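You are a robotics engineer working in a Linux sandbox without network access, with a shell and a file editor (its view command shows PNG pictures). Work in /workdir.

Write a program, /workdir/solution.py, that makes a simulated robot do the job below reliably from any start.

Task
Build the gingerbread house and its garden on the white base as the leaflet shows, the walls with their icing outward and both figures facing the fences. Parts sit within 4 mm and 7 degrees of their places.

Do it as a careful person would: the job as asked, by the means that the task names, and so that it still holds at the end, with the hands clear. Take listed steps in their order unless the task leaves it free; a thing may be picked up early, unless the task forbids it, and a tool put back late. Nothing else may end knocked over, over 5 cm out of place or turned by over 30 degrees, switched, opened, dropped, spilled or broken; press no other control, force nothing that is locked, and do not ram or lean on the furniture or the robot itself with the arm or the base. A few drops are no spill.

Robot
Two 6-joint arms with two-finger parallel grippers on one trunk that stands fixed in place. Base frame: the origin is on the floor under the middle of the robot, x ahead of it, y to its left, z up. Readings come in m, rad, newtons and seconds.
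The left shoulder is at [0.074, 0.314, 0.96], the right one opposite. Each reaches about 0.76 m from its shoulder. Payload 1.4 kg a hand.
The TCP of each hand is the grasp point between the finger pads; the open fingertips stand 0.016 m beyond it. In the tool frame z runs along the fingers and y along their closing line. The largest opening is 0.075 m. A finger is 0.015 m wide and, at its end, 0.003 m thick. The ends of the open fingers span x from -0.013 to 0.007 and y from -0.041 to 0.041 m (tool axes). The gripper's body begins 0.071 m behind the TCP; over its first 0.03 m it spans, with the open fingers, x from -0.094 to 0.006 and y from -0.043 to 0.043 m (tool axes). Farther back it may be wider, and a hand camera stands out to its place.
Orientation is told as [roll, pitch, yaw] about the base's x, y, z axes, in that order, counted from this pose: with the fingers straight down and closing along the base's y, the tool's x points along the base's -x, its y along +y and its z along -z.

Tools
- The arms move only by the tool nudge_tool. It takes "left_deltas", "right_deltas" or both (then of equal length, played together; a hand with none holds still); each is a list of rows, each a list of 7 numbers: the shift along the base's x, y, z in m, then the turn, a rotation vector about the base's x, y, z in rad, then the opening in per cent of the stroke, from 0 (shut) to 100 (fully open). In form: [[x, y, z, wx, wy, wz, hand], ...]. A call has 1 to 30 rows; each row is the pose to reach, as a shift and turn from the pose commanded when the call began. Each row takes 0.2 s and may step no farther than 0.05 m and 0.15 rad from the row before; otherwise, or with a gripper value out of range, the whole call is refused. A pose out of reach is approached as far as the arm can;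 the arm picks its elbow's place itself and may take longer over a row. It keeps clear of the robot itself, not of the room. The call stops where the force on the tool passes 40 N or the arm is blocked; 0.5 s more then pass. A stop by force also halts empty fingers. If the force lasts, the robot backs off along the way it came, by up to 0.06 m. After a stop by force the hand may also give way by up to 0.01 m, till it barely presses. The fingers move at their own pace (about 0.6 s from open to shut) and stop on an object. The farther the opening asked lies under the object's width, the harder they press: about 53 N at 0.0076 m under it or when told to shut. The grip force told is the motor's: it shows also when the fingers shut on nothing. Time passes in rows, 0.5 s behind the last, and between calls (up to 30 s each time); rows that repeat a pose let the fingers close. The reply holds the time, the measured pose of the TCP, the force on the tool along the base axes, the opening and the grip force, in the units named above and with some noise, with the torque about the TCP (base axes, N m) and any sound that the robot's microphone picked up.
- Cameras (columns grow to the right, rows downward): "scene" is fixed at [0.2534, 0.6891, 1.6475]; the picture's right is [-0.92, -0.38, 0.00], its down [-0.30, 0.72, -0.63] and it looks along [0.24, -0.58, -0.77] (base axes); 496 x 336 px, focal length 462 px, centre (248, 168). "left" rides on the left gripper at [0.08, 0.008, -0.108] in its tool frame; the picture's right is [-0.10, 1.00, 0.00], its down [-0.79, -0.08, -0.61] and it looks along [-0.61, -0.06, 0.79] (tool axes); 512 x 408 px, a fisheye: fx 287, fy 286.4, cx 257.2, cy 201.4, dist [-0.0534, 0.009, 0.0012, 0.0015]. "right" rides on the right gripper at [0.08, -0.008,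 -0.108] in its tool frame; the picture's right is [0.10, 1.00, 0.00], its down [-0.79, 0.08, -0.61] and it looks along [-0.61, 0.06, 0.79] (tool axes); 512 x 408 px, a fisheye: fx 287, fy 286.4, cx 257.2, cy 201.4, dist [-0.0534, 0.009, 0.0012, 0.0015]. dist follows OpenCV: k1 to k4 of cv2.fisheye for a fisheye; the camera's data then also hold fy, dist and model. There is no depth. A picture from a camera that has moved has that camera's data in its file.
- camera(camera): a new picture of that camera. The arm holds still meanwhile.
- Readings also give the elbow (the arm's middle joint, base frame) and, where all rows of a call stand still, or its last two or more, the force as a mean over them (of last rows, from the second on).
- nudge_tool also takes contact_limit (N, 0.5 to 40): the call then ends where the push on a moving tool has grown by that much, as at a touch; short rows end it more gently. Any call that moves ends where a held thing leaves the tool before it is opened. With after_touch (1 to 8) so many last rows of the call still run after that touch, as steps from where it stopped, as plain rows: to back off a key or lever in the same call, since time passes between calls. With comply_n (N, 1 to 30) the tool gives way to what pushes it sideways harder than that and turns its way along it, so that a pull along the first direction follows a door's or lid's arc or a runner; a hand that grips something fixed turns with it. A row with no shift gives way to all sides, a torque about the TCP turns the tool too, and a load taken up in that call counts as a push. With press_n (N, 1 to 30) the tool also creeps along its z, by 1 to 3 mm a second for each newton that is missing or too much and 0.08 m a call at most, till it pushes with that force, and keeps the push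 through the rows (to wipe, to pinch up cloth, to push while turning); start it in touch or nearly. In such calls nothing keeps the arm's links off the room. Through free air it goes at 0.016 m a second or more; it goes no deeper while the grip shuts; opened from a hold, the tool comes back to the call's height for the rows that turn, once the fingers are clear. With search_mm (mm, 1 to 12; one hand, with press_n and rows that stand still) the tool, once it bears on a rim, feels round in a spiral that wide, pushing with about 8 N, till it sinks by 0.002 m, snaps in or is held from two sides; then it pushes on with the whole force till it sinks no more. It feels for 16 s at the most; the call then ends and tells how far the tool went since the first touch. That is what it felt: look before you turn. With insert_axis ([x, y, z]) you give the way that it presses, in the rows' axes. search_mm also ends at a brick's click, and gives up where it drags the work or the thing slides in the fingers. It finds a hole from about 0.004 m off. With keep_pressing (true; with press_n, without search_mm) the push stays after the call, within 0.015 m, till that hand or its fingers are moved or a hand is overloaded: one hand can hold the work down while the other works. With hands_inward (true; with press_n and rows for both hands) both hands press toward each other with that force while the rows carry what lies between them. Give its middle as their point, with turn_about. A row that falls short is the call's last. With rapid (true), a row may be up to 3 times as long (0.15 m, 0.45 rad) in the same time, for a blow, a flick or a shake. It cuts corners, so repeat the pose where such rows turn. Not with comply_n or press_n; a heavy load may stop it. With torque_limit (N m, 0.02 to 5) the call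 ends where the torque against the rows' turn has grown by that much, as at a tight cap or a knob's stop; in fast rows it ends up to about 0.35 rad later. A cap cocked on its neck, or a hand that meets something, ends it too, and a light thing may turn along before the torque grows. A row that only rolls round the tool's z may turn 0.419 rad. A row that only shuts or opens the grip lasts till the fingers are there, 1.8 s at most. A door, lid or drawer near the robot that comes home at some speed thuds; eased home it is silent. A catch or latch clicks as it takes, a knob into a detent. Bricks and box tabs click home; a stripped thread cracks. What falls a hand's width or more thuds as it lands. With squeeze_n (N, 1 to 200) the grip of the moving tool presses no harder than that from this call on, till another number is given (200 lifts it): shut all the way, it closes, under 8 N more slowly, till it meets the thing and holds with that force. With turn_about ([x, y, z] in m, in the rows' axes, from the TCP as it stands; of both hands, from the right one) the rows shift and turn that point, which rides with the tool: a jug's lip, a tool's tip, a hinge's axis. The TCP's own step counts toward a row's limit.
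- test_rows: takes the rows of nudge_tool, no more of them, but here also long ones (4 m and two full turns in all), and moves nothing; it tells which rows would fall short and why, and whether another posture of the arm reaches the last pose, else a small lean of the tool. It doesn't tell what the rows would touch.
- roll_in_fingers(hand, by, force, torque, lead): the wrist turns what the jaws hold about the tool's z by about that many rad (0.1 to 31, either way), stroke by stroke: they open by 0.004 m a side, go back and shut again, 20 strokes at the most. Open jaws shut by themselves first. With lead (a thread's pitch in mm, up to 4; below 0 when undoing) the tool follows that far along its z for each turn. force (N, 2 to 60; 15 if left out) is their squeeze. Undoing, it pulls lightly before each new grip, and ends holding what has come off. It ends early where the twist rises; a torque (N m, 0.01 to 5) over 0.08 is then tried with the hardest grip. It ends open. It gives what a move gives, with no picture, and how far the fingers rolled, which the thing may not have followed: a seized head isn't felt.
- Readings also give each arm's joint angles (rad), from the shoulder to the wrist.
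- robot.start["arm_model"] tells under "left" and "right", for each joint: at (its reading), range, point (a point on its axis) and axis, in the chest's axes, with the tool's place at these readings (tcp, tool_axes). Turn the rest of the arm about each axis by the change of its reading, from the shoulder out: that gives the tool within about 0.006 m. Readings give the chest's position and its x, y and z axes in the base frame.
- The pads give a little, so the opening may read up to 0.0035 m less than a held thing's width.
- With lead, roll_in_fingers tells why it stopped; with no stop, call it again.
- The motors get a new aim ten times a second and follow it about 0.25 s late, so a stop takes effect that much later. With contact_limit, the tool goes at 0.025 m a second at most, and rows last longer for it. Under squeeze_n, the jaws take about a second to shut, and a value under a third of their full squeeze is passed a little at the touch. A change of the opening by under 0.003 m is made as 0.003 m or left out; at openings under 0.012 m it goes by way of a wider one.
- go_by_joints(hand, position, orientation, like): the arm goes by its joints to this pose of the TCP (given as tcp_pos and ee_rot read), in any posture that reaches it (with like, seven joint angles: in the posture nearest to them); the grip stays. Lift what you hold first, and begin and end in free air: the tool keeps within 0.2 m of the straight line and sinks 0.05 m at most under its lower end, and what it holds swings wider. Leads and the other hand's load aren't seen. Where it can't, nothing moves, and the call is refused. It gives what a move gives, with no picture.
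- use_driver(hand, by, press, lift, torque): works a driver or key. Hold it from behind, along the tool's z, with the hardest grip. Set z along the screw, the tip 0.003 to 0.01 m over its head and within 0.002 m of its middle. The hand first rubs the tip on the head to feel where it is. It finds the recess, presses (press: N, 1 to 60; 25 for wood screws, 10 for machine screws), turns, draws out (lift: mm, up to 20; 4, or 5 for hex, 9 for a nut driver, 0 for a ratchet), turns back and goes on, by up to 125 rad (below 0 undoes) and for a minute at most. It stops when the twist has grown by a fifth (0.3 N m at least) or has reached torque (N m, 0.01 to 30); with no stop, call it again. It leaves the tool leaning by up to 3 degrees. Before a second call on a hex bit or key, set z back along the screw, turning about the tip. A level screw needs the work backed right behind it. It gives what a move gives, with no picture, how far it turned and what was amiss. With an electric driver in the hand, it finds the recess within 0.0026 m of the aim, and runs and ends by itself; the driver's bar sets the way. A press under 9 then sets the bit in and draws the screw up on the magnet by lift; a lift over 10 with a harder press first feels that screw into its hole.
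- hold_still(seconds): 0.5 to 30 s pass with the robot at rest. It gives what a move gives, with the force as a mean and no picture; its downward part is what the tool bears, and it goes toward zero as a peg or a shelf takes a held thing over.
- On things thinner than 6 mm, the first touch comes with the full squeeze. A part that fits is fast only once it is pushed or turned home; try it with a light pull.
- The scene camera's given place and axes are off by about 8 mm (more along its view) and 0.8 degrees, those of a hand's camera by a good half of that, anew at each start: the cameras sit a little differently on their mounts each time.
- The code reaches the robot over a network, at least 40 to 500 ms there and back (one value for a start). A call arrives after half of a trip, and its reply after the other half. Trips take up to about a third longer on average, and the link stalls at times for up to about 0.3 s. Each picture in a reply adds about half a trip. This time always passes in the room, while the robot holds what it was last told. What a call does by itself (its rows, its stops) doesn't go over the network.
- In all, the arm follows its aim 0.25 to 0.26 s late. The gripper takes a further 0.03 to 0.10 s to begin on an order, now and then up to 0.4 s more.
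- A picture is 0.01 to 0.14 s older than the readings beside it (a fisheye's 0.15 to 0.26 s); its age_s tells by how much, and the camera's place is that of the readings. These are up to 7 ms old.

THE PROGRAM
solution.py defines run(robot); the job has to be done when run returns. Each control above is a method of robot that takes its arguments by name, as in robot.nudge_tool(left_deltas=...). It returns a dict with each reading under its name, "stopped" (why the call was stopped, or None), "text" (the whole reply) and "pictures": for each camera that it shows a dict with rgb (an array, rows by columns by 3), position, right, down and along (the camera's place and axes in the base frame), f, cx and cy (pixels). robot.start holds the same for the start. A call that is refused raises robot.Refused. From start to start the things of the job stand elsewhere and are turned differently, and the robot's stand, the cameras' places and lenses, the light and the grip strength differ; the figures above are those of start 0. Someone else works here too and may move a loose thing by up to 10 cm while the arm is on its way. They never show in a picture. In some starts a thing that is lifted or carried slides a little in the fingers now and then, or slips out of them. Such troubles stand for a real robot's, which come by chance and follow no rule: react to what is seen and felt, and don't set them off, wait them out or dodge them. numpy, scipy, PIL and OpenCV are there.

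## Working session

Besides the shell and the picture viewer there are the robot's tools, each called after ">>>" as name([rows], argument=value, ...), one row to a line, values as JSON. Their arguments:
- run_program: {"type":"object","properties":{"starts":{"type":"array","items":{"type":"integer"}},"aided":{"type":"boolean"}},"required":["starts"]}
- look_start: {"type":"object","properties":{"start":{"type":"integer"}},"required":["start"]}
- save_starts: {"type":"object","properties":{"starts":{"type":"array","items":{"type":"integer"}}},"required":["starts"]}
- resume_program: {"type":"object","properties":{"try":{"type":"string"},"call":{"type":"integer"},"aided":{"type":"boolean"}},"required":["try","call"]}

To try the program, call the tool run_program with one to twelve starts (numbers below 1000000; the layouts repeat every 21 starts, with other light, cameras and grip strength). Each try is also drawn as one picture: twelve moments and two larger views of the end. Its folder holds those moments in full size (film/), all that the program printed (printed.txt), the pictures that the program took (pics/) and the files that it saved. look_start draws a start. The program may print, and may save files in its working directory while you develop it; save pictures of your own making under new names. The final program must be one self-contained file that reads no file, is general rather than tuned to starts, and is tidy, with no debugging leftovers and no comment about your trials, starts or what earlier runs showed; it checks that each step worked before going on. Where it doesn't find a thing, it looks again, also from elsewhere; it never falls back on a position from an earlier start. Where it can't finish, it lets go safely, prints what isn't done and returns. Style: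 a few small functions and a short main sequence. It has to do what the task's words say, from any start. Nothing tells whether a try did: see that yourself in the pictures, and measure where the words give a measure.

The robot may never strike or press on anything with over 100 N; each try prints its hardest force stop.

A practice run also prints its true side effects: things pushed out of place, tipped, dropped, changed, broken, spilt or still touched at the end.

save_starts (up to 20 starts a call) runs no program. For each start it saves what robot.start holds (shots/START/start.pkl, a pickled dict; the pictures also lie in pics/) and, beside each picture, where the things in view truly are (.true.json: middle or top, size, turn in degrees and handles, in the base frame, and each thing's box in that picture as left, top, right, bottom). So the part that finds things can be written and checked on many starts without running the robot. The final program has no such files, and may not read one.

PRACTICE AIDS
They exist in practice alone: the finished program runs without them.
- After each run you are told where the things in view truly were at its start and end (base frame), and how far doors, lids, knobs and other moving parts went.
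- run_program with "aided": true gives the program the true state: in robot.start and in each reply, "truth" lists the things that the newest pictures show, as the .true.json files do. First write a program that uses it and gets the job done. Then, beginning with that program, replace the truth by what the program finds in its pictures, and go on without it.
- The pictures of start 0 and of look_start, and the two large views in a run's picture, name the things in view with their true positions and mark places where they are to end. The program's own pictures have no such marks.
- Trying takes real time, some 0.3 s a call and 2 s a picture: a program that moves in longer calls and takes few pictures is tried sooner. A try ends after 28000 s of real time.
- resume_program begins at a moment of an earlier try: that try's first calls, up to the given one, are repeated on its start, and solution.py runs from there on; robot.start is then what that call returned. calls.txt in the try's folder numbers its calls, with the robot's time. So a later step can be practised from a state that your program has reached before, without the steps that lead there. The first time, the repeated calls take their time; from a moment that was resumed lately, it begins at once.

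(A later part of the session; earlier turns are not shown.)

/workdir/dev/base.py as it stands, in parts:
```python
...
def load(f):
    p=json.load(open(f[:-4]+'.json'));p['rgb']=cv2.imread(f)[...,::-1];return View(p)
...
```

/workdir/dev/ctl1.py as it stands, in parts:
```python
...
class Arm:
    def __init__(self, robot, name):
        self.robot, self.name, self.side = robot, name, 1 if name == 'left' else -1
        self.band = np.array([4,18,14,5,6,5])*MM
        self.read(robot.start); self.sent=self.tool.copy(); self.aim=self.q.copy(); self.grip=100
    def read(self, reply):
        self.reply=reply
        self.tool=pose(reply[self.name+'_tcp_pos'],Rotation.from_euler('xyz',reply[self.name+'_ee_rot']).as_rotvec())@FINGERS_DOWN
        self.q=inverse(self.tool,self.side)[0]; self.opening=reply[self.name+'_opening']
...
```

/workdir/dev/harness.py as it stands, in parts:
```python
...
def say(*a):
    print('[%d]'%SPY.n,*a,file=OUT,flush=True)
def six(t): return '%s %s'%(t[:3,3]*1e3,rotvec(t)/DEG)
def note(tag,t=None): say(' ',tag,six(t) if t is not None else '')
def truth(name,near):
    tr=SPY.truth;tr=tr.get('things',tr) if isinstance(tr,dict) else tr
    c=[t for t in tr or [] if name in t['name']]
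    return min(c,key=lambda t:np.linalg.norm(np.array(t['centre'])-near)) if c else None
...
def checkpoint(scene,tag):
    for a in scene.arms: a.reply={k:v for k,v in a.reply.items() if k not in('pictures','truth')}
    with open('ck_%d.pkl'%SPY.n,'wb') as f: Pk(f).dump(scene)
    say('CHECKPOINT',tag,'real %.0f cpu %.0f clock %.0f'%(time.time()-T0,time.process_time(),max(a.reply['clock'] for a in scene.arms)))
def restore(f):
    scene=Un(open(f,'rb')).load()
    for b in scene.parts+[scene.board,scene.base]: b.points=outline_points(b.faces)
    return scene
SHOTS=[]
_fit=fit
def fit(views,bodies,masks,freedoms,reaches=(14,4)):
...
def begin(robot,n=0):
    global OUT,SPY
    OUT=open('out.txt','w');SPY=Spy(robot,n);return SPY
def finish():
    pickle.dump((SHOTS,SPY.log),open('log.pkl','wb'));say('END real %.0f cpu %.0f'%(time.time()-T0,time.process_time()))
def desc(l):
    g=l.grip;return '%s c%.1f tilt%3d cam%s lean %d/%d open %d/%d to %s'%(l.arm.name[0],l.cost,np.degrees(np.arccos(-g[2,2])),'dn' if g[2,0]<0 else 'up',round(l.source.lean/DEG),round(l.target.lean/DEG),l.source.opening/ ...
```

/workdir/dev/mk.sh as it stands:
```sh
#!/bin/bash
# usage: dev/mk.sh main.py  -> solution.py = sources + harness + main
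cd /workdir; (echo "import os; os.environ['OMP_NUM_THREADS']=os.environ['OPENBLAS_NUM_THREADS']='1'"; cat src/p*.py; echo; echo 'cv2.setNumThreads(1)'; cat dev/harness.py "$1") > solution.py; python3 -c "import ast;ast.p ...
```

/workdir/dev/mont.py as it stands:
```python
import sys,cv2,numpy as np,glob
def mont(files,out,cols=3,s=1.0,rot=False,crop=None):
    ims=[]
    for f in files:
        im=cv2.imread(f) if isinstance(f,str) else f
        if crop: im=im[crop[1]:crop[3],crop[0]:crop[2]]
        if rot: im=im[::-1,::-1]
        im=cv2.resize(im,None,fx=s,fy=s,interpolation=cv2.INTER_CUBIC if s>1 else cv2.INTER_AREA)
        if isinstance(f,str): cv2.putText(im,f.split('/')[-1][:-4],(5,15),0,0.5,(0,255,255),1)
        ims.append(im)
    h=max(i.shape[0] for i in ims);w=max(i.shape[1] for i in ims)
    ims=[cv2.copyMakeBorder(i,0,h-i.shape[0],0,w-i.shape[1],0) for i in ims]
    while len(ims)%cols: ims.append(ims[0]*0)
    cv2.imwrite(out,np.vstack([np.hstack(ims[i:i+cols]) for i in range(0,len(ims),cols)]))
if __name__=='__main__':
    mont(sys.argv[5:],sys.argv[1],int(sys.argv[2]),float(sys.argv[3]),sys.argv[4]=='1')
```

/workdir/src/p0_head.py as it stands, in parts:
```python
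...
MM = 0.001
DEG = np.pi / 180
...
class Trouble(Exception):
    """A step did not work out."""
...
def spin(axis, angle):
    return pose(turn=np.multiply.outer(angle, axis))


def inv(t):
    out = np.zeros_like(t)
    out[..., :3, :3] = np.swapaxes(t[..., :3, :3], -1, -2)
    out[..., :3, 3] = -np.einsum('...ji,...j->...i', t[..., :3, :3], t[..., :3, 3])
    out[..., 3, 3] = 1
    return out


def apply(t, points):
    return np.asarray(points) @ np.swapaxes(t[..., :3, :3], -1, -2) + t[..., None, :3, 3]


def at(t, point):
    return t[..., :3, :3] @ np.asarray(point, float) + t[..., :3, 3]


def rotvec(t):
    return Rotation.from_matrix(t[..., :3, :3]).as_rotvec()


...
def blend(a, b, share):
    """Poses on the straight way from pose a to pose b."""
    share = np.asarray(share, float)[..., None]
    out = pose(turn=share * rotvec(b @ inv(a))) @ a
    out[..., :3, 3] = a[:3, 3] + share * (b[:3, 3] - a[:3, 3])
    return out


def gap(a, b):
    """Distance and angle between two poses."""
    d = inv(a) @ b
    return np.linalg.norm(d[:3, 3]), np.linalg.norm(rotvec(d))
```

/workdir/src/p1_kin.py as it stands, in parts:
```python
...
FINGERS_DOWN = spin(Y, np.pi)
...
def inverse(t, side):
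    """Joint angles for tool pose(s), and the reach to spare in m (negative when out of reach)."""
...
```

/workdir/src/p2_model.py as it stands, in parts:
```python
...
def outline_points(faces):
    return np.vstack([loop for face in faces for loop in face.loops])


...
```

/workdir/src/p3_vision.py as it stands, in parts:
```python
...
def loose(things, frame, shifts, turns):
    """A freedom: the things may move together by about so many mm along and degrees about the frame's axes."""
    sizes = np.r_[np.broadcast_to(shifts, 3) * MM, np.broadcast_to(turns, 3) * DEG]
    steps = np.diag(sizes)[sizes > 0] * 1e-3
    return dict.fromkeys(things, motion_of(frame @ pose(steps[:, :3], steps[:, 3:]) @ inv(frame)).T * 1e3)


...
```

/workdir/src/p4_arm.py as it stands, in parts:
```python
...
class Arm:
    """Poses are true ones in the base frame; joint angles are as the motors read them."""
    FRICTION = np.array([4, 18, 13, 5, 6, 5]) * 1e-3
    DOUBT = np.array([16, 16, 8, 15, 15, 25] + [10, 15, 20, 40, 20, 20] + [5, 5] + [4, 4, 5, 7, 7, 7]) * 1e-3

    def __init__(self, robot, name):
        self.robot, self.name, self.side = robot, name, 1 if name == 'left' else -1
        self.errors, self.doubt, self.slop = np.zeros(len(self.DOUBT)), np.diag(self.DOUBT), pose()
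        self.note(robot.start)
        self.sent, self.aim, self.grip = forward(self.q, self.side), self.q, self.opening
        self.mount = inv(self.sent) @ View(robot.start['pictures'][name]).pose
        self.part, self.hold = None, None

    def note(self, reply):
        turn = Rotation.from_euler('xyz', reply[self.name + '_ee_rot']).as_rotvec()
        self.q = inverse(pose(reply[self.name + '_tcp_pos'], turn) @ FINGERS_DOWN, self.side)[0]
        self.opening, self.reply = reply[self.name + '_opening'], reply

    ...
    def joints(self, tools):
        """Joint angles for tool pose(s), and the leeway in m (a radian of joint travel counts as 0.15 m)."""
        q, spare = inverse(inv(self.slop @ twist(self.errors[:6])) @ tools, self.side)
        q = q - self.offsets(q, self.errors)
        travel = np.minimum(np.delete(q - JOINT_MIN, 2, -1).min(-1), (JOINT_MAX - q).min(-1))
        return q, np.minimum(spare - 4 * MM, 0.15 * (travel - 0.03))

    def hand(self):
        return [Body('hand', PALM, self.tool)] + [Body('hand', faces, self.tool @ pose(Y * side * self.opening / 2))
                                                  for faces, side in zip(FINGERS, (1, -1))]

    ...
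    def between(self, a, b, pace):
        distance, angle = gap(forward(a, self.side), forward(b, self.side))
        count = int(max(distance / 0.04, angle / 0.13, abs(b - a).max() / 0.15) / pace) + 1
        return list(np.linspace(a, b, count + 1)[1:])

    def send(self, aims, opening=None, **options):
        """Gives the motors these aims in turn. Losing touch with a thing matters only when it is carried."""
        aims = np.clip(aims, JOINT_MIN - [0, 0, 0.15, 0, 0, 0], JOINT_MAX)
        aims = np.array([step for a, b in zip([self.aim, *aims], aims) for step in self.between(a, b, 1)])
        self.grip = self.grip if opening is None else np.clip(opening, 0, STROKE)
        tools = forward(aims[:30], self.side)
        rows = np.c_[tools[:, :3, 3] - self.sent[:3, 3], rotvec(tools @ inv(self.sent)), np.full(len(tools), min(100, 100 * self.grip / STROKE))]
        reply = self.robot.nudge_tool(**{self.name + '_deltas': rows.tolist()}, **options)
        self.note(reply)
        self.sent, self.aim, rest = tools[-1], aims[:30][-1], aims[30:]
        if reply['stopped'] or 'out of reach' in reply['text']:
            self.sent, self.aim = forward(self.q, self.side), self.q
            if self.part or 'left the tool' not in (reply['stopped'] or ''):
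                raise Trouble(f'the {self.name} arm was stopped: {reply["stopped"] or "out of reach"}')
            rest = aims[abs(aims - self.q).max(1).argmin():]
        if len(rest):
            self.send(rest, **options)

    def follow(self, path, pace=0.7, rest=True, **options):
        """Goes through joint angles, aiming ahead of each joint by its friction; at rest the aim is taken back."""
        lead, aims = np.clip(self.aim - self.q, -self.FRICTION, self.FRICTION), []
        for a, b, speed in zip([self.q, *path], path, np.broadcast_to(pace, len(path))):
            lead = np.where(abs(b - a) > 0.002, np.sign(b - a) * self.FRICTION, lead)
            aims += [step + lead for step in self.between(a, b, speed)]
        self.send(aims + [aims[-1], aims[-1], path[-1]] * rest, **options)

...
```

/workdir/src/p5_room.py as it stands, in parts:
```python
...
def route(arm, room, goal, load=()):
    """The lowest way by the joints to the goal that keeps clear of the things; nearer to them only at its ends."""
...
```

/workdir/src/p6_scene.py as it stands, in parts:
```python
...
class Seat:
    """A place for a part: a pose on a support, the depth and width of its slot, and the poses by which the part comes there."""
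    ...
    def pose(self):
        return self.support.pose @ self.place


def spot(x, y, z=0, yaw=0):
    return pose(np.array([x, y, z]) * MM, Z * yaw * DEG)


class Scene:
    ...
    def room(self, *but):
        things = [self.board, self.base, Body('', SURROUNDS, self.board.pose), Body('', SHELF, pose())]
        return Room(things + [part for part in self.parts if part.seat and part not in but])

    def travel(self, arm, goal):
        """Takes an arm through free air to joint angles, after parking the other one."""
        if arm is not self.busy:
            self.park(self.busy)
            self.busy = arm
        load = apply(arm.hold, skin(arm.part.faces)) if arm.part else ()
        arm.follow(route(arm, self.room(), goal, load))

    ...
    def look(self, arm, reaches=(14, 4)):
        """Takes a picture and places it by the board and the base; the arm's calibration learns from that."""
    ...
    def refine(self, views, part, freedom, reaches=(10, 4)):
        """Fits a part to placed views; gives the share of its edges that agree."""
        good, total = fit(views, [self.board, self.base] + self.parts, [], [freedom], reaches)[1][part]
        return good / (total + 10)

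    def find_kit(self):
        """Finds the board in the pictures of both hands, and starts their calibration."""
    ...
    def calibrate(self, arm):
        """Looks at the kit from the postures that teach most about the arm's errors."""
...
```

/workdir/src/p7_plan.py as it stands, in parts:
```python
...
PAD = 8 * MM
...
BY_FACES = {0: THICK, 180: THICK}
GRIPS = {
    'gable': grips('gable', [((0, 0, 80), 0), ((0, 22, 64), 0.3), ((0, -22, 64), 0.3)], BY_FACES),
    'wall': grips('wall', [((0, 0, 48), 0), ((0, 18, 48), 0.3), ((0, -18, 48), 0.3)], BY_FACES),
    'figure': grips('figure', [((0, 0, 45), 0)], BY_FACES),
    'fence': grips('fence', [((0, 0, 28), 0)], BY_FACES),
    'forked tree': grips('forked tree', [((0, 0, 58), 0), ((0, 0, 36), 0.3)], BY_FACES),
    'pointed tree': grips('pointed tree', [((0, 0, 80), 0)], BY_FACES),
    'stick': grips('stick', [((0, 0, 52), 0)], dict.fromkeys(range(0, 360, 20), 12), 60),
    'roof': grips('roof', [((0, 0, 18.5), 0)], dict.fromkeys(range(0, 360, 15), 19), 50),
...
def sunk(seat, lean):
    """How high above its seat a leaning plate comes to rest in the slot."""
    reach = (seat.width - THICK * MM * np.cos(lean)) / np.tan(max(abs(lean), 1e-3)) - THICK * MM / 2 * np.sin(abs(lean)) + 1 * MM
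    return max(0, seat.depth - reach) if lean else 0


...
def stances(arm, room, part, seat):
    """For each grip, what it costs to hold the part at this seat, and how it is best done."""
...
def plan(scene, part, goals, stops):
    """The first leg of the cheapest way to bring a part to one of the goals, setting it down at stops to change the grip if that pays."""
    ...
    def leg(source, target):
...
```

View /workdir/tmp/m.png

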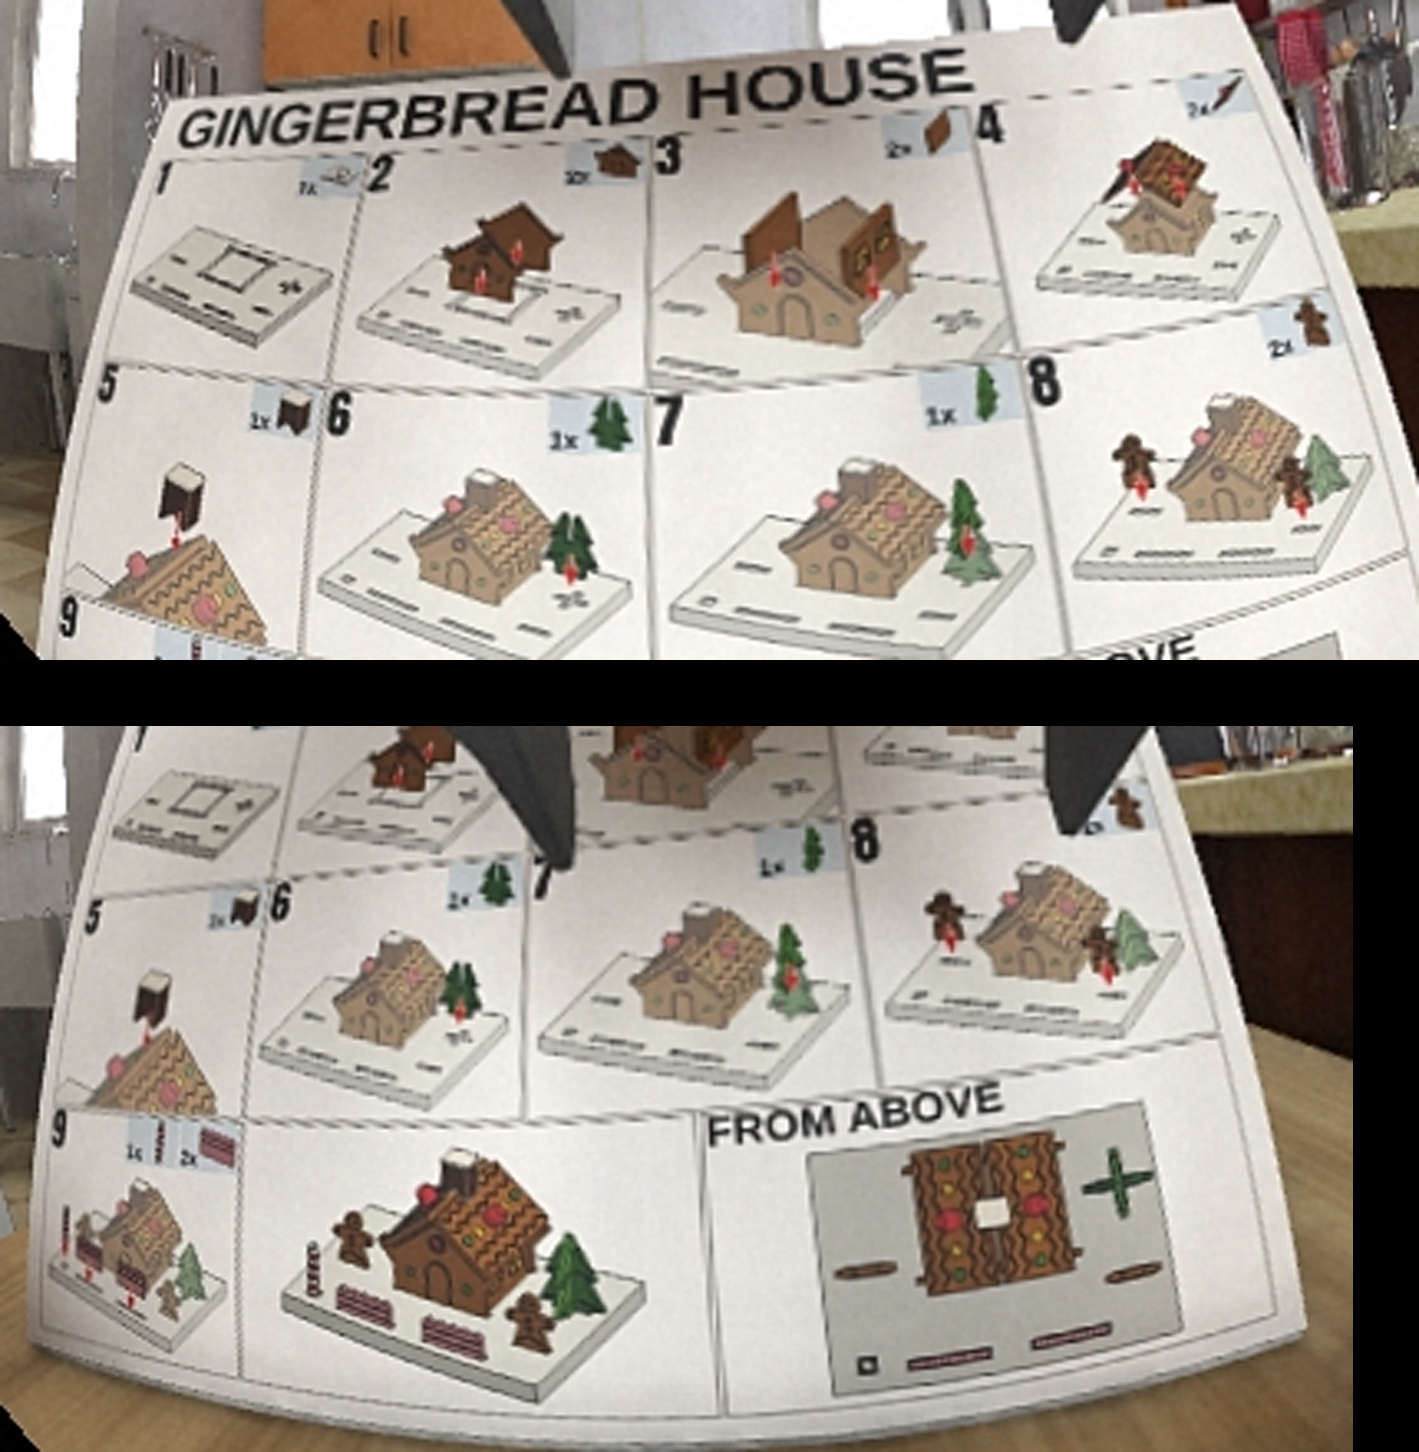

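```bash
cd /workdir && python3 - <<'E'
import re
s=open('src/p7_plan.py').read()
s=s.replace("""[((0, 0, 48), 0), ((0, 18, 48), 0.3), ((0, -18, 48), 0.3)]""","""[((0, y, 52), abs(y) / 60) for y in (0, 16, -16, 32, -32)]""")
s=s.replace("""[((0, 0, 80), 0), ((0, 22, 64), 0.3), ((0, -22, 64), 0.3)]""","""[((0, 0, 80), 0), ((0, 0, 94), 0.3), ((0, 30, 70), 0.3), ((0, -30, 70), 0.3)]""")
s=s.replace("""[((0, 0, 58), 0), ((0, 0, 36), 0.3)]""","""[((0, 12, 54), 0), ((0, -12, 54), 0), ((0, 0, 36), 0.3)]""")
s=s.replace("""[((0, 0, 80), 0)], BY_FACES),
    'stick'""","""[((0, 15, 52), 0), ((0, -15, 52), 0)], BY_FACES),
    'stick'""")
open('src/p7_plan.py','w').write(s)
E
cat > tmp/e.py <<'E'
exec(open('/workdir/dev/base.py').read())
class Rb: start=pickle.load(open('shots/0/start.pkl','rb'))
def best(S,p,seats,room):
    out=[]
    for arm in S.arms:
        b=None
        for seat in seats:
            c,st=stances(arm,room,p,seat);c=c+GRIPS[p.name].costs;k=c.argmin()
            if c[k]<1e9 and (b is None or c[k]<b[0]):
                g=GRIPS[p.name].tools[k];b=(c[k],round(st[k].lean/DEG),round(at(g,Z*PAD)[1]*1e3),round(np.degrees(np.arctan2(-g[1,2],-g[2,2]))))
        out.append('%4.1f L%3d y%3d t%3d'%b if b else ' '*19)
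    return '|'.join(out)
for o,pull in [((.46,-.1),0),((.51,.1),0),((.51,-.1),0),((.56,0),0),((.56,-.05),0),((.56,-.05),40),((.61,-.1),0),((.61,-.1),40),((.61,0),0),((.61,0),40),((.61,.05),0),((.61,.05),40)]:
    S=Scene(Rb);K=pose((*o,0.752));S.board.pose=K;S.base.pose=pose(-X*pull*MM)@K
    for p in S.parts:p.pose=p.seat.pose
    def B(x,y,yaw=0,way=()): return Seat(S.base,spot(x,y,8,yaw),14,8,way)
    def W(s): return [B(35,44.5*s,-90*s,[spot(12,0,70,28*t),spot(12,0,20,28*t),spot(2,0,20,0)]) for t in(1,-1)]
    P=S.parts;print(o,pull)
    for i,goals in [(0,[B(84.5,0,180)]),(1,[B(-14.5,0)]),(2,W(1)),(3,W(-1)),(8,[B(40,-114),B(40,-114,180)]),(5,[B(0,112)]),(4,[B(-45,-114)])]:
        p=P[i];room=S.room(p)
        print('  %-12s src %s  dst %s'%(p.name,best(S,p,[p.seat],room),best(S,p,goals,room)))
        p.seat=goals[0];p.pose=p.seat.pose
E
time python3 tmp/e.py
```

```text
(0.46, -0.1) 0
  gable        src -0.0 L  0 y  0 t  0| 0.8 L  0 y-30 t-60  dst  0.5 L  0 y  0 t-60| 0.1 L  0 y  0 t 20
  gable        src -0.0 L  0 y  0 t 10| 0.3 L  0 y  0 t-50  dst  0.2 L  0 y  0 t 30|-0.0 L  0 y  0 t-10
  wall         src -0.0 L  0 y  0 t 10| 0.2 L  0 y  0 t-40  dst  0.7 L  0 y 16 t-30| 0.0 L  0 y  0 t-20
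  wall         src -0.0 L  0 y  0 t 10| 0.1 L  0 y  0 t-30  dst  6.6 L 18 y-16 t 30| 0.0 L  0 y  0 t 20
  forked tree  src  0.2 L  0 y 12 t 40|-0.0 L  0 y 12 t 10  dst 16.3 L 30 y-12 t-30|-0.0 L  0 y 12 t 10
  figure       src -0.0 L  0 y  0 t  5| 0.1 L  0 y  0 t-25  dst  0.0 L  0 y  0 t 15| 0.0 L  0 y  0 t-15
  figure       src -0.0 L  0 y  0 t  5|-0.0 L  0 y  0 t -5  dst  2.2 L -9 y  0 t 35|-0.0 L  0 y  0 t  5
(0.51, 0.1) 0
  gable        src  0.8 L -6 y  0 t  0|                     dst  1.1 L  6 y  0 t-40| 1.9 L  3 y 30 t 70
  gable        src -0.0 L  0 y  0 t 10|                     dst -0.0 L  0 y  0 t 10| 0.3 L  0 y  0 t-50
  wall         src -0.0 L  0 y  0 t 10|                     dst  0.0 L  0 y  0 t-20|                   
  wall         src -0.0 L  0 y  0 t 10| 7.7 L-21 y-32 t-50  dst  0.2 L  0 y  0 t 20| 1.4 L -3 y-16 t 40
  forked tree  src -0.0 L  0 y 12 t 10|-0.0 L  0 y 12 t-10  dst  0.9 L -3 y-12 t 40| 0.2 L  0 y-12 t-30
  figure       src -0.0 L  0 y  0 t  5|                     dst -0.0 L  0 y  0 t -5|                   
  figure       src -0.0 L  0 y  0 t  5| 4.4 L  0 y  0 t-55  dst  0.0 L  0 y  0 t 15|-0.0 L  0 y  0 t-10
(0.51, -0.1) 0
  gable        src  0.8 L -3 y  0 t 30| 2.5 L -6 y  0 t-70  dst  2.0 L  6 y  0 t-70| 1.1 L  6 y  0 t 40
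  gable        src -0.0 L  0 y  0 t  0| 0.6 L  0 y  0 t-60  dst  0.3 L  0 y  0 t 50|-0.0 L  0 y  0 t-10
  wall         src -0.0 L  0 y  0 t 10| 0.8 L  0 y  0 t-40  dst  1.4 L -3 y 16 t-40| 0.2 L  0 y  0 t-20
  wall         src -0.0 L  0 y  0 t 10| 0.2 L  0 y  0 t-30  dst                    | 0.0 L  0 y  0 t 20
  forked tree  src  0.2 L  0 y 12 t 40|-0.0 L  0 y 12 t 10  dst                    |-0.0 L  0 y-12 t 10
  figure       src -0.0 L  0 y  0 t  5| 0.1 L  0 y  0 t-30  dst  0.1 L  0 y  0 t 25| 1.2 L -6 y  0 t-15
  figure       src -0.0 L  0 y  0 t  5|-0.0 L  0 y  0 t-10  dst  3.6 L-12 y  0 t 40|-0.0 L  0 y  0 t  5
(0.56, 0) 0
  gable        src  3.2 L-12 y 30 t  0|                     dst  3.5 L 12 y  0 t-70| 3.5 L 12 y  0 t 70
  gable        src  0.7 L -6 y  0 t 10|12.6 L-30 y  0 t-60  dst  0.3 L  0 y  0 t 30| 0.3 L  0 y  0 t-30
  wall         src -0.0 L  0 y  0 t 10|10.3 L-24 y-32 t-40  dst  1.4 L -3 y 16 t-40| 9.2 L 18 y 32 t-40
  wall         src -0.0 L  0 y  0 t 10| 1.7 L -3 y-32 t-50  dst  9.2 L 18 y-32 t 40| 1.4 L -3 y-16 t 40
  forked tree  src  0.1 L  0 y 12 t 30|-0.0 L  0 y 12 t-10  dst                    | 1.0 L -6 y-12 t-30
  figure       src -0.0 L  0 y  0 t  5| 1.2 L -3 y  0 t-55  dst  0.1 L  0 y  0 t 15|11.6 L-27 y  0 t-20
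  figure       src -0.0 L  0 y  0 t  5| 0.2 L  0 y  0 t-40  dst  2.2 L -9 y  0 t 35|-0.0 L  0 y  0 t  5
(0.56, -0.05) 0
  gable        src  2.8 L-12 y  0 t 50|                     dst  3.8 L 12 y  0 t-70| 3.1 L 12 y  0 t 60
  gable        src  0.8 L -6 y  0 t  0| 4.9 L-12 y  0 t-70  dst  0.5 L  0 y  0 t 60| 0.2 L  0 y  0 t-20
  wall         src -0.0 L  0 y  0 t 10| 5.5 L-18 y-16 t-40  dst  2.5 L -6 y 16 t-40| 1.7 L  0 y 16 t-40
  wall         src -0.0 L  0 y  0 t 10| 0.6 L  0 y-16 t-50  dst                    | 1.4 L -3 y-16 t 40
  forked tree  src  0.2 L  0 y 12 t 40|-0.0 L  0 y 12 t 10  dst                    | 1.1 L -6 y 12 t-20
  figure       src -0.0 L  0 y  0 t  5| 0.3 L  0 y  0 t-50  dst  0.1 L  0 y  0 t 25| 8.1 L-24 y  0 t-15
  figure       src -0.0 L  0 y  0 t  5| 0.1 L  0 y  0 t-30  dst  3.6 L-12 y  0 t 40|-0.0 L  0 y  0 t  5
(0.56, -0.05) 40
  gable        src  2.8 L-12 y  0 t 50|                     dst  2.5 L  9 y-30 t-40| 1.3 L  6 y  0 t 60
  gable        src  0.8 L -6 y  0 t  0| 7.2 L-18 y  0 t-60  dst  0.2 L  0 y  0 t 40| 0.1 L  0 y  0 t-10
  wall         src -0.0 L  0 y  0 t 10| 7.2 L-21 y  0 t-40  dst  1.4 L -3 y 16 t-40| 0.7 L  0 y 16 t-30
  wall         src -0.0 L  0 y  0 t 10| 1.1 L  0 y-16 t-50  dst  9.3 L 18 y-32 t 40| 0.4 L  0 y  0 t 20
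  forked tree  src  0.2 L  0 y 12 t 40|-0.0 L  0 y 12 t 10  dst                    | 0.0 L  0 y-12 t-10
  figure       src -0.0 L  0 y  0 t  5| 0.3 L  0 y  0 t-50  dst  0.0 L  0 y  0 t  5| 3.7 L-15 y  0 t-15
  figure       src -0.0 L  0 y  0 t  5| 0.1 L  0 y  0 t-30  dst  2.3 L -9 y  0 t 35|-0.0 L  0 y  0 t  5
(0.61, -0.1) 0
  gable        src  9.3 L-21 y 30 t 50|                     dst 16.6 L 33 y-30 t-70| 7.9 L 24 y  0 t 40
  gable        src  2.3 L-12 y  0 t 30| 8.3 L-24 y  0 t-60  dst  2.5 L -9 y  0 t 60| 1.1 L -6 y  0 t-40
  wall         src  0.3 L  0 y  0 t 30| 5.8 L-18 y 16 t-50  dst 10.7 L-27 y 16 t-50| 3.5 L -6 y 32 t-50
  wall         src -0.0 L  0 y  0 t 10| 0.9 L  0 y-32 t-50  dst                    | 1.6 L -3 y-16 t 40
  forked tree  src  1.2 L -6 y 12 t 50|-0.0 L  0 y 12 t 10  dst                    | 3.6 L-15 y 12 t-30
  figure       src -0.0 L  0 y  0 t  5| 0.3 L  0 y  0 t-50  dst  1.9 L -6 y  0 t 45| 8.2 L-24 y  0 t-15
  figure       src -0.0 L  0 y  0 t  5| 0.1 L  0 y  0 t-35  dst 15.0 L-33 y  0 t 45| 0.1 L  0 y  0 t-15
(0.61, -0.1) 40
  gable        src  9.3 L-21 y 30 t 50|                     dst  7.7 L 21 y  0 t-70| 4.0 L 15 y  0 t 50
  gable        src  2.3 L-12 y  0 t 30| 8.8 L-24 y  0 t-60  dst  0.9 L  0 y  0 t 60| 0.2 L  0 y  0 t-20
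  wall         src  0.3 L  0 y  0 t 30| 7.6 L-21 y  0 t-40  dst  6.8 L-18 y 16 t-50| 1.4 L -3 y 16 t-40
  wall         src -0.0 L  0 y  0 t 10| 1.1 L -6 y  0 t-50  dst                    | 0.7 L  0 y-16 t 30
  forked tree  src  1.2 L -6 y 12 t 50|-0.0 L  0 y 12 t 10  dst                    | 1.5 L -9 y-12 t-10
  figure       src -0.0 L  0 y  0 t  5| 0.3 L  0 y  0 t-50  dst  0.3 L  0 y  0 t 40| 4.8 L-18 y  0 t-15
  figure       src -0.0 L  0 y  0 t  5| 0.1 L  0 y  0 t-35  dst  8.1 L-21 y  0 t 45|-0.0 L  0 y  0 t  5
(0.61, 0) 0
  gable        src                    |                     dst  8.7 L 24 y  0 t-60| 8.7 L 24 y  0 t 60
  gable        src  2.3 L-12 y  0 t  0|                     dst  1.2 L -3 y  0 t 50| 1.1 L  0 y  0 t-70
  wall         src  0.4 L -3 y  0 t  0|                     dst  3.6 L -6 y 32 t-50|                   
  wall         src -0.0 L  0 y  0 t 10| 4.4 L-15 y-32 t-50  dst                    | 3.6 L -6 y-32 t 50
  forked tree  src  0.2 L  0 y 12 t 40|-0.0 L  0 y 12 t 10  dst                    | 3.6 L-15 y-12 t-50
  figure       src -0.0 L  0 y  0 t  5| 4.7 L-15 y  0 t-55  dst  1.4 L -6 y  0 t 50|                   
  figure       src -0.0 L  0 y  0 t  5| 1.7 L -3 y  0 t-45  dst  4.3 L-15 y  0 t 40| 0.1 L  0 y  0 t-20
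(0.61, 0) 40
  gable        src                    |                     dst  4.4 L 12 y  0 t-70| 3.9 L 12 y  0 t 70
  gable        src  2.3 L-12 y  0 t  0|                     dst  0.4 L  0 y  0 t 40| 0.4 L  0 y  0 t-40
  wall         src  0.4 L -3 y  0 t  0|                     dst  1.4 L -3 y 16 t-40|                   
  wall         src -0.0 L  0 y  0 t 10| 4.9 L-15 y-32 t-50  dst 10.8 L 21 y-32 t 40| 1.4 L -3 y-16 t 40
  forked tree  src  0.2 L  0 y 12 t 40|-0.0 L  0 y 12 t 10  dst                    | 1.5 L -6 y 12 t-50
  figure       src -0.0 L  0 y  0 t  5| 7.1 L-21 y  0 t-50  dst  0.2 L  0 y  0 t 25|12.3 L-30 y  0 t-20
  figure       src -0.0 L  0 y  0 t  5| 1.7 L -3 y  0 t-45  dst  2.8 L-12 y  0 t 40|-0.0 L  0 y  0 t  5
(0.61, 0.05) 0
  gable        src                    |                     dst  7.5 L 21 y  0 t-70|10.5 L 27 y 30 t 60
  gable        src  2.3 L-12 y  0 t-10|                     dst  1.0 L -3 y  0 t 60| 1.5 L  0 y  0 t-70
  wall         src  0.4 L -3 y  0 t 10|                     dst  2.9 L-12 y 16 t-40|                   
  wall         src -0.0 L  0 y  0 t 10|                     dst                    | 6.9 L-21 y-16 t 50
  forked tree  src  0.1 L  0 y 12 t 30|-0.0 L  0 y 12 t-10  dst                    | 3.6 L-15 y-12 t-60
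  figure       src -0.0 L  0 y  0 t  5|                     dst  1.4 L -9 y  0 t 20|                   
  figure       src -0.0 L  0 y  0 t  5| 6.7 L-21 y  0 t-40  dst  2.8 L-12 y  0 t 40| 0.2 L  0 y  0 t-30
(0.61, 0.05) 40
  gable        src                    |                     dst  4.1 L 12 y  0 t-70| 4.5 L 15 y  0 t 70
  gable        src  2.3 L-12 y  0 t-10|                     dst  0.2 L  0 y  0 t 30| 0.5 L  0 y  0 t-60
  wall         src  0.4 L -3 y  0 t 10|                     dst  1.4 L -3 y 16 t-40|                   
  wall         src -0.0 L  0 y  0 t 10|                     dst  2.3 L  0 y-16 t 40| 3.1 L -6 y-32 t 50
  forked tree  src  0.1 L  0 y 12 t 30|-0.0 L  0 y 12 t-10  dst 10.6 L-21 y 12 t 30| 1.3 L -6 y 12 t-60
  figure       src -0.0 L  0 y  0 t  5|                     dst  0.1 L  0 y  0 t 25|                   
  figure       src -0.0 L  0 y  0 t  5| 6.7 L-21 y  0 t-40  dst  1.4 L -6 y  0 t 35| 0.0 L  0 y  0 t -5
real	1m22.320s
user	1m22.110s
sys	0m0.244s
```

```bash
cd /workdir && python3 - <<'E'
s=open('src/p4_arm.py').read()
s=s.replace("""    FRICTION = np.array([4, 18, 13, 5, 6, 5]) * 1e-3
""","")
s=s.replace("""        self.part, self.hold = None, None

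    def note(self, reply):""","""        self.friction, self.droop = np.array([5, 15, 10, 9, 9.5, 8]) * 1e-3, np.array([0, -3.5, -6, 0, 0, 0]) * 1e-3
        self.part, self.hold = None, None

    def read(self, reply):""")
s=s.replace("self.note(robot.start)","self.read(robot.start)").replace("self.note(reply)","self.read(reply)")
s=s.replace("""self.opening, self.reply = reply[self.name + '_opening'], reply""","""self.opening, self.squeeze, self.reply = reply[self.name + '_opening'], reply[self.name + '_grip_force'], reply""")
a=s.index("    def follow(self")
s=s[:a]+'''    def follow(self, path, pace=0.7, **options):
        """Goes through joint angles, aiming ahead of each joint by its friction; at rest that lead is taken back."""
        lead, aims = np.clip(self.aim - self.droop - self.q, -self.friction, self.friction), []
        for a, b, speed in zip([self.q, *path], path, np.broadcast_to(pace, len(path))):
            lead = np.where(abs(b - a) > 0.002, np.sign(b - a) * self.friction, lead)
            aims += [step + self.droop + lead for step in self.between(a, b, speed)]
        self.send(aims + [aims[-1], aims[-1], path[-1] + self.droop], **options)

    def glide(self, tools, pace, **options):
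        """Goes through tool poses along straight lines."""
        path = []
        for a, b in zip([self.tool, *tools], tools):
            distance, angle = gap(a, b)
            path += list(self.joints(blend(a, b, np.linspace(0, 1, int(max(distance, 0.15 * angle) / (10 * MM)) + 2)[1:]))[0])
        self.follow(path, pace, **options)

    def approach(self, start, end):
        """Comes slowly to the end pose with all joints under way, and learns their friction and droop from what they miss by."""
        first, last = self.joints(np.array([start, end]))[0]
        way = np.where(last - first > -0.004, 1, -1)
        first = last - way * np.maximum(abs(last - first), 0.02)
        self.follow([first, last + 0.4 * (first - last), last], (0.5, 0.15, 0.07))
        miss = np.clip(last - self.q, -0.012, 0.012)
        self.friction, self.droop = np.maximum(self.friction + 0.3 * miss * way, 0.002), self.droop + 0.55 * miss

    def jaws(self, opening):
        self.send([self.aim], opening)

    def pinch(self, width, under=2.8 * MM):
        """Closes in two steps, so that the jaws meet the part slowly; tells whether they hold it."""
        self.jaws(width + 2.5 * MM)
        self.jaws(width - under)
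        return self.squeeze > 3

    def let_go(self, opening):
        self.part = None
        self.send([self.q + self.droop], opening)
'''
open('src/p4_arm.py','w').write(s)
E
cat > src/p8_skills.py <<'E'


# ---------------------------------------------------------------- picking up and putting down

BACK = pose(-Z * 45 * MM)


def sway(part):
    """How a part may have moved where it rests."""
    return loose([part], part.pose, (1, 1.5, 0.7), (0.4, 3, 0.6))


def check_hold(scene, arm):
    """Looks at the kit and at how the part sits in the hand."""
    view, part = scene.look(arm), arm.part
    share = scene.refine([view], part, loose([part], arm.tool @ pose(Z * PAD), (2, 0.5, 2), (0.4, 2, 0.4)))
    arm.hold = inv(arm.tool) @ part.pose
    note('hold %.2f' % share, arm.grip0 @ arm.hold, part)
    return share


def pick(scene, part, leg):
    arm, stance, seat = leg.arm, leg.source, part.seat
    scene.travel(arm, arm.joints(seat.pose @ stance.cage @ BACK)[0], stance.opening)
    share = scene.refine([scene.look(arm)], part, sway(part))
    note('rest %.2f' % share, inv(seat.pose) @ part.pose, part)
    for _ in range(3):
        cage = part.pose @ stance.cage
        arm.approach(cage @ BACK, cage)
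        note('cage', inv(cage) @ arm.tool)
        share = scene.refine([scene.look(arm)], part, sway(part))
        note('seen %.2f' % share, inv(part.pose @ stance.cage) @ arm.tool, part)
        if gap(arm.tool @ pose(Z * PAD), part.pose @ stance.cage @ pose(Z * PAD))[0] < 2.5 * MM:
            break
    if stance.lean:
        part.pose = seat.pose @ pose(Z * sunk(seat, stance.lean)) @ spin(Y, stance.lean)
        arm.glide([part.pose @ leg.grip], 0.15)
        note('leant', inv(part.pose @ leg.grip) @ arm.tool)
    if not arm.pinch(leg.width):
        raise Trouble(f'the {part.name} is not between the fingers')
    note('pinched %.1f mm %.1f N' % (arm.opening / MM, arm.squeeze), inv(part.pose @ leg.grip) @ arm.tool)
    off = inv(leg.grip) @ inv(part.pose) @ arm.tool
    arm.part, arm.hold, part.seat = part, inv(leg.grip @ pose(off[:3, 3] * (1, 0, 1), rotvec(off) * Y)), None
    arm.grip0 = leg.grip
    arm.glide([pose(Z * (seat.depth + 22 * MM)) @ arm.tool], 0.25)
    note('lifted %.1f mm %.1f N' % (arm.opening / MM, arm.squeeze))


def put(scene, part, leg):
    arm, stance, seat = leg.arm, leg.target, leg.target.seat

    def tool(place):
        return seat.pose @ place @ spin(Y, stance.lean) @ inv(arm.hold)

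    def foot():
        return inv(seat.pose) @ arm.tool @ arm.hold @ spin(Y, -stance.lean)

    scene.travel(arm, arm.joints(tool(seat.way[0]))[0])
    check_hold(scene, arm)
    if len(seat.way) > 1:
        arm.approach(pose(Z * 20 * MM) @ tool(seat.way[0]), tool(seat.way[0]))
        check_hold(scene, arm)
        note('way', inv(seat.way[0]) @ foot())
        for place in seat.way[1:]:
            arm.glide([tool(place)], 0.2)
            note('way', inv(place) @ foot())
    hover, rest = pose(Z * (seat.depth + 5 * MM)), sunk(seat, stance.lean)
    ends = outline_points(part.faces)
    ends = ends[ends[:, 2] < 1 * MM]
    for attempt in range(8):
        arm.approach(tool(seat.way[-1]), tool(hover))
        note('hover', foot())
        check_hold(scene, arm)
        note('seen', foot())
        miss = abs(apply(foot(), ends) - ends).max(0)
        if miss[0] > 1.0 * MM * (1 + attempt / 5) or miss[1] > 1.5 * MM * (1 + attempt / 5):
            continue
        goal = max(rest - 3 * MM, seat.depth - 9 * MM)
        down = pose(Z * (goal - foot()[2, 3])) @ arm.tool
        arm.glide([down], 0.08)
        note('down', foot())
        if foot()[2, 3] > max(rest + 1.5 * MM, seat.depth - 5 * MM):
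            arm.glide([seat.pose @ spot(x, y) @ inv(seat.pose) @ down for x, y in ((2, 0), (-2, 0), (0, 2), (0, -2), (3, 0), (-3, 0), (0, 0))], 0.06)
            note('wiggled', foot())
        if foot()[2, 3] < max(rest + 1.5 * MM, seat.depth - 5 * MM):
            break
    else:
        raise Trouble(f'the {part.name} does not go into its slot')
    arm.glide([tool(pose(Z * (rest - 2 * MM)))], 0.08)
    note('home', foot())
    check_hold(scene, arm)
    note('seen', foot())
    arm.let_go(stance.opening)
    part.seat = seat
    if stance.lean:
        arm.glide([seat.pose @ stance.cage], 0.12)
    arm.glide([arm.tool @ BACK], 0.4)
    part.pose = seat.pose
    share = scene.refine([scene.look(arm)], part, loose([part], part.pose, (1, 1.5, 3), (1, 4, 0.6)))
    note('placed %.2f' % share, inv(seat.pose) @ part.pose, part)
E
python3 - <<'E'
s=open('/workdir/src/p6_scene.py').read()
s=s.replace("""    def travel(self, arm, goal):
        \"\"\"Takes an arm through free air to joint angles, after parking the other one.\"\"\"""","""    def travel(self, arm, goal, opening=None):
        \"\"\"Takes an arm through free air to joint angles, after parking the other one.\"\"\"""")
s=s.replace("arm.follow(route(arm, self.room(), goal, load))","arm.follow(route(arm, self.room(), goal, load), opening=opening)")
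open('/workdir/src/p6_scene.py','w').write(s)
s=open('/workdir/dev/harness.py').read()
s=s.replace("""def note(tag,t=None): say(' ',tag,six(t) if t is not None else '')""","""NAMES={'roof':'roof panel','forked tree':'forked','pointed tree':'pointed'}
def note(tag,t=None,part=None):
    e=''
    if part is not None:
        P=outline_points(part.faces);c=at(part.pose,(P.min(0)+P.max(0))/2);tr=truth(NAMES.get(part.name,part.name),c)
        if tr: e='| est-true %s yaw %.1f tilt %.0f/%s'%((c-tr['centre'])*1e3,(np.degrees(np.arctan2(part.pose[1,0],part.pose[0,0]))-tr['yaw']+45)%90-45,np.degrees(np.arccos(min(1,part.pose[2,2]))),tr['tilt'])
    say(' ',tag,six(t) if t is not None else '',e)""")
a=s.index('def desc');b=s.rindex('def desc');s=s[:a]+s[b:]
s=s.replace("""    for b in scene.parts+[scene.board,scene.base]: b.points=outline_points(b.faces)
""","""    for b in scene.parts+[scene.board,scene.base]: b.points=outline_points(b.faces)
    for a in scene.arms:
        if not hasattr(a,'friction'): a.friction,a.droop=np.array([5, 15, 10, 9, 9.5, 8]) * 1e-3, np.array([0, -3.5, -6, 0, 0, 0]) * 1e-3
""")
s=s.replace("""g=l.grip;return '%s c%.1f tilt%3d cam%s""","""g=l.grip;return str((at(g,Z*PAD)*1e3).round())+' %s c%.1f tilt%3d cam%s""")
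open('/workdir/dev/harness.py','w').write(s)
E
cat > dev/m1.py <<'E'
def run(robot):
    robot=begin(robot)
    try:
        S=Scene(robot)
        for arm in S.arms: arm.follow([inverse(pose((0.24, 0.5 * arm.side, 0.99)) @ FINGERS_DOWN, arm.side)[0]])
        S.find_kit();note('kit',S.board.pose)
        S.busy=S.arms[0]
        for arm in S.arms[::-1]:
            S.calibrate(arm);say(arm.name,arm.errors*1e3,'slop',six(inv(arm.tool)@inv(arm.slop)@arm.tool))
        checkpoint(S,'calibrated')
        def B(x,y,yaw=0,way=()): return Seat(S.base,spot(x,y,8,yaw),14,8,way)
        def R(x,y): return [Seat(S.board,spot(x,y,0,a),10,10) for a in(0,180)]
        def W(s): return [B(35,44.5*s,-90*s,[spot(12,0,70,28*t),spot(12,0,22,28*t),spot(0,0,24,0)]) for t in(1,-1)]
        for i,goals,stops in [(1,[B(84.5,0,180)],[B(-14.5,0,a) for a in(0,180)]+R(20,245)),(0,[B(-14.5,0)],R(20,245)),(3,W(-1),R(-90,245)),(2,W(1),R(-90,245))]:
            p=S.parts[i]
            while p.seat not in goals:
                l=plan(S,p,goals,stops);say(p.name,desc(l))
                pick(S,p,l);checkpoint(S,'picked')
                put(S,p,l);checkpoint(S,'put')
    except Exception: say(traceback.format_exc())
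    finally: finish()
E
dev/mk.sh dev/m1.py
```

```text
(no output)
```

>>> run_program(starts=[11,3,14], aided=true)

```text
start 11: the program ran to its end; ended at 110 s after 36 calls; force stops 0; side effects: ginger gable1 broken; ginger gable1 is still touched; picture: runs/019_start11/film.png
truly, at the start (base frame, m): gingerbread gable middle [0.535, 0.245, 0.807], turned -90.0 degrees; gingerbread wall middle [0.425, 0.245, 0.784], turned -90.0 degrees; gingerbread roof panel middle [0.437, -0.248, 0.764], turned 0.0 degrees; gingerbread figure middle [0.31, 0.287, 0.787], turned -90.0 degrees; wafer fence middle [0.28, 0.055, 0.772], turned -90.0 degrees; gingerbread gable middle [0.48, 0.245, 0.807], turned -90.0 degrees; gingerbread wall middle [0.37, 0.245, 0.784], turned -90.0 degrees; gingerbread roof panel middle [0.567, -0.23, 0.764], turned -71.0 degrees; gingerbread figure middle [0.31, 0.203, 0.787], turned -90.0 degrees; wafer fence middle [0.28, -0.055, 0.772], turned -90.0 degrees; chocolate chimney middle [0.344, -0.194, 0.772], turned 81.0 degrees; forked tree half middle [0.28, -0.165, 0.792], turned -90.0 degrees; pointed tree half middle [0.28, -0.268, 0.799], turned -90.0 degrees; peppermint stick middle [0.35, -0.285, 0.787], turned -90.0 degrees; pastry board middle [0.42, 0.0, 0.754], turned -90.0 degrees; grooved house base middle [0.46, 0.0, 0.763], turned -90.0 degrees
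truly, at the end (base frame, m): gingerbread gable middle [0.535, 0.245, 0.807], turned -90.0 degrees; gingerbread wall middle [0.425, 0.245, 0.784], turned -90.0 degrees; gingerbread roof panel middle [0.437, -0.248, 0.764], turned 0.0 degrees; gingerbread figure middle [0.31, 0.287, 0.787], turned -90.0 degrees; wafer fence middle [0.28, 0.055, 0.772], turned -90.0 degrees; gingerbread gable middle [0.482, 0.244, 0.82], turned -90.0 degrees; gingerbread wall middle [0.37, 0.245, 0.784], turned -90.0 degrees; gingerbread roof panel middle [0.567, -0.23, 0.764], turned -71.0 degrees; gingerbread figure middle [0.31, 0.203, 0.787], turned -90.0 degrees; wafer fence middle [0.28, -0.055, 0.772], turned -90.0 degrees; chocolate chimney middle [0.344, -0.194, 0.772], turned 81.0 degrees; forked tree half middle [0.28, -0.165, 0.792], turned -90.0 degrees; pointed tree half middle [0.28, -0.268, 0.799], turned -90.0 degrees; peppermint stick middle [0.35, -0.285, 0.787], turned -90.0 degrees; pastry board middle [0.42, 0.0, 0.754], turned -90.0 degrees; grooved house base middle [0.46, 0.0, 0.763], turned -90.0 degrees

start 3: the program ran to its end; ended at 209 s after 62 calls; force stops 0; side effects: ginger gable1 is still touched; picture: runs/019_start3/film.png
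truly, at the start (base frame, m): gingerbread gable middle [0.635, 0.195, 0.807], turned -90.0 degrees; gingerbread wall middle [0.525, 0.195, 0.784], turned -90.0 degrees; gingerbread roof panel middle [0.537, -0.298, 0.764], turned 0.0 degrees; gingerbread figure middle [0.41, 0.237, 0.787], turned -90.0 degrees; wafer fence middle [0.38, 0.005, 0.772], turned -90.0 degrees; gingerbread gable middle [0.58, 0.195, 0.807], turned -90.0 degrees; gingerbread wall middle [0.47, 0.195, 0.784], turned -90.0 degrees; gingerbread roof panel middle [0.647, -0.298, 0.764], turned 0.0 degrees; gingerbread figure middle [0.41, 0.153, 0.787], turned -90.0 degrees; wafer fence middle [0.38, -0.105, 0.772], turned -90.0 degrees; chocolate chimney middle [0.416, -0.354, 0.772], turned -84.0 degrees; forked tree half middle [0.38, -0.215, 0.792], turned -90.0 degrees; pointed tree half middle [0.38, -0.318, 0.799], turned -90.0 degrees; peppermint stick middle [0.45, -0.335, 0.787], turned -90.0 degrees; pastry board middle [0.52, -0.05, 0.754], turned -90.0 degrees; grooved house base middle [0.56, -0.05, 0.763], turned -90.0 degrees
truly, at the end (base frame, m): gingerbread gable middle [0.635, 0.195, 0.807], turned -90.0 degrees; gingerbread wall middle [0.525, 0.195, 0.784], turned -90.0 degrees; gingerbread roof panel middle [0.537, -0.298, 0.764], turned 0.0 degrees; gingerbread figure middle [0.41, 0.237, 0.787], turned -90.0 degrees; wafer fence middle [0.38, 0.005, 0.772], turned -90.0 degrees; gingerbread gable middle [0.546, -0.05, 0.815], turned 90.0 degrees; gingerbread wall middle [0.47, 0.195, 0.784], turned -90.0 degrees; gingerbread roof panel middle [0.647, -0.298, 0.764], turned 0.0 degrees; gingerbread figure middle [0.41, 0.153, 0.787], turned -90.0 degrees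; wafer fence middle [0.38, -0.105, 0.772], turned -90.0 degrees; chocolate chimney middle [0.416, -0.354, 0.772], turned -84.0 degrees; forked tree half middle [0.38, -0.215, 0.792], turned -90.0 degrees; pointed tree half middle [0.38, -0.318, 0.799], turned -90.0 degrees; peppermint stick middle [0.45, -0.335, 0.787], turned -90.0 degrees; grooved house base middle [0.56, -0.05, 0.763], turned -90.0 degrees; pastry board middle [0.52, -0.05, 0.754], turned -90.0 degrees

start 14: the program ran to its end; ended at 244 s after 88 calls; force stops 0; side effects: ginger wall1 is still touched; picture: runs/019_start14/film.png
truly, at the start (base frame, m): gingerbread gable middle [0.585, 0.245, 0.807], turned -90.0 degrees; gingerbread wall middle [0.475, 0.245, 0.784], turned -90.0 degrees; gingerbread roof panel middle [0.487, -0.248, 0.764], turned 0.0 degrees; gingerbread figure middle [0.36, 0.287, 0.787], turned -90.0 degrees; wafer fence middle [0.33, 0.055, 0.772], turned -90.0 degrees; gingerbread gable middle [0.53, 0.245, 0.807], turned -90.0 degrees; gingerbread wall middle [0.42, 0.245, 0.784], turned -90.0 degrees; gingerbread roof panel middle [0.615, -0.237, 0.764], turned 2.0 degrees; gingerbread figure middle [0.36, 0.203, 0.787], turned -90.0 degrees; wafer fence middle [0.33, -0.055, 0.772], turned -90.0 degrees; chocolate chimney middle [0.367, -0.185, 0.772], turned -74.0 degrees; forked tree half middle [0.33, -0.165, 0.792], turned -90.0 degrees; pointed tree half middle [0.33, -0.268, 0.799], turned -90.0 degrees; peppermint stick middle [0.4, -0.285, 0.787], turned -90.0 degrees; pastry board middle [0.47, 0.0, 0.754], turned -90.0 degrees; grooved house base middle [0.51, 0.0, 0.763], turned -90.0 degrees
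truly, at the end (base frame, m): gingerbread gable middle [0.496, -0.001, 0.821], turned -90.0 degrees; gingerbread wall middle [0.475, 0.245, 0.784], turned -90.0 degrees; gingerbread roof panel middle [0.487, -0.248, 0.764], turned 0.0 degrees; gingerbread figure middle [0.36, 0.287, 0.787], turned -90.0 degrees; wafer fence middle [0.33, 0.055, 0.772], turned -90.0 degrees; gingerbread gable middle [0.595, -0.003, 0.822], turned 90.0 degrees; gingerbread wall middle [0.421, 0.245, 0.811], turned -90.0 degrees; gingerbread roof panel middle [0.615, -0.237, 0.764], turned 2.0 degrees; gingerbread figure middle [0.36, 0.203, 0.787], turned -90.0 degrees; wafer fence middle [0.33, -0.055, 0.772], turned -90.0 degrees; chocolate chimney middle [0.367, -0.185, 0.772], turned -74.0 degrees; forked tree half middle [0.33, -0.165, 0.792], turned -90.0 degrees; pointed tree half middle [0.33, -0.268, 0.799], turned -90.0 degrees; peppermint stick middle [0.4, -0.285, 0.787], turned -90.0 degrees; pastry board middle [0.47, 0.0, 0.754], turned -90.0 degrees; grooved house base middle [0.51, 0.0, 0.763], turned -90.0 degrees
```

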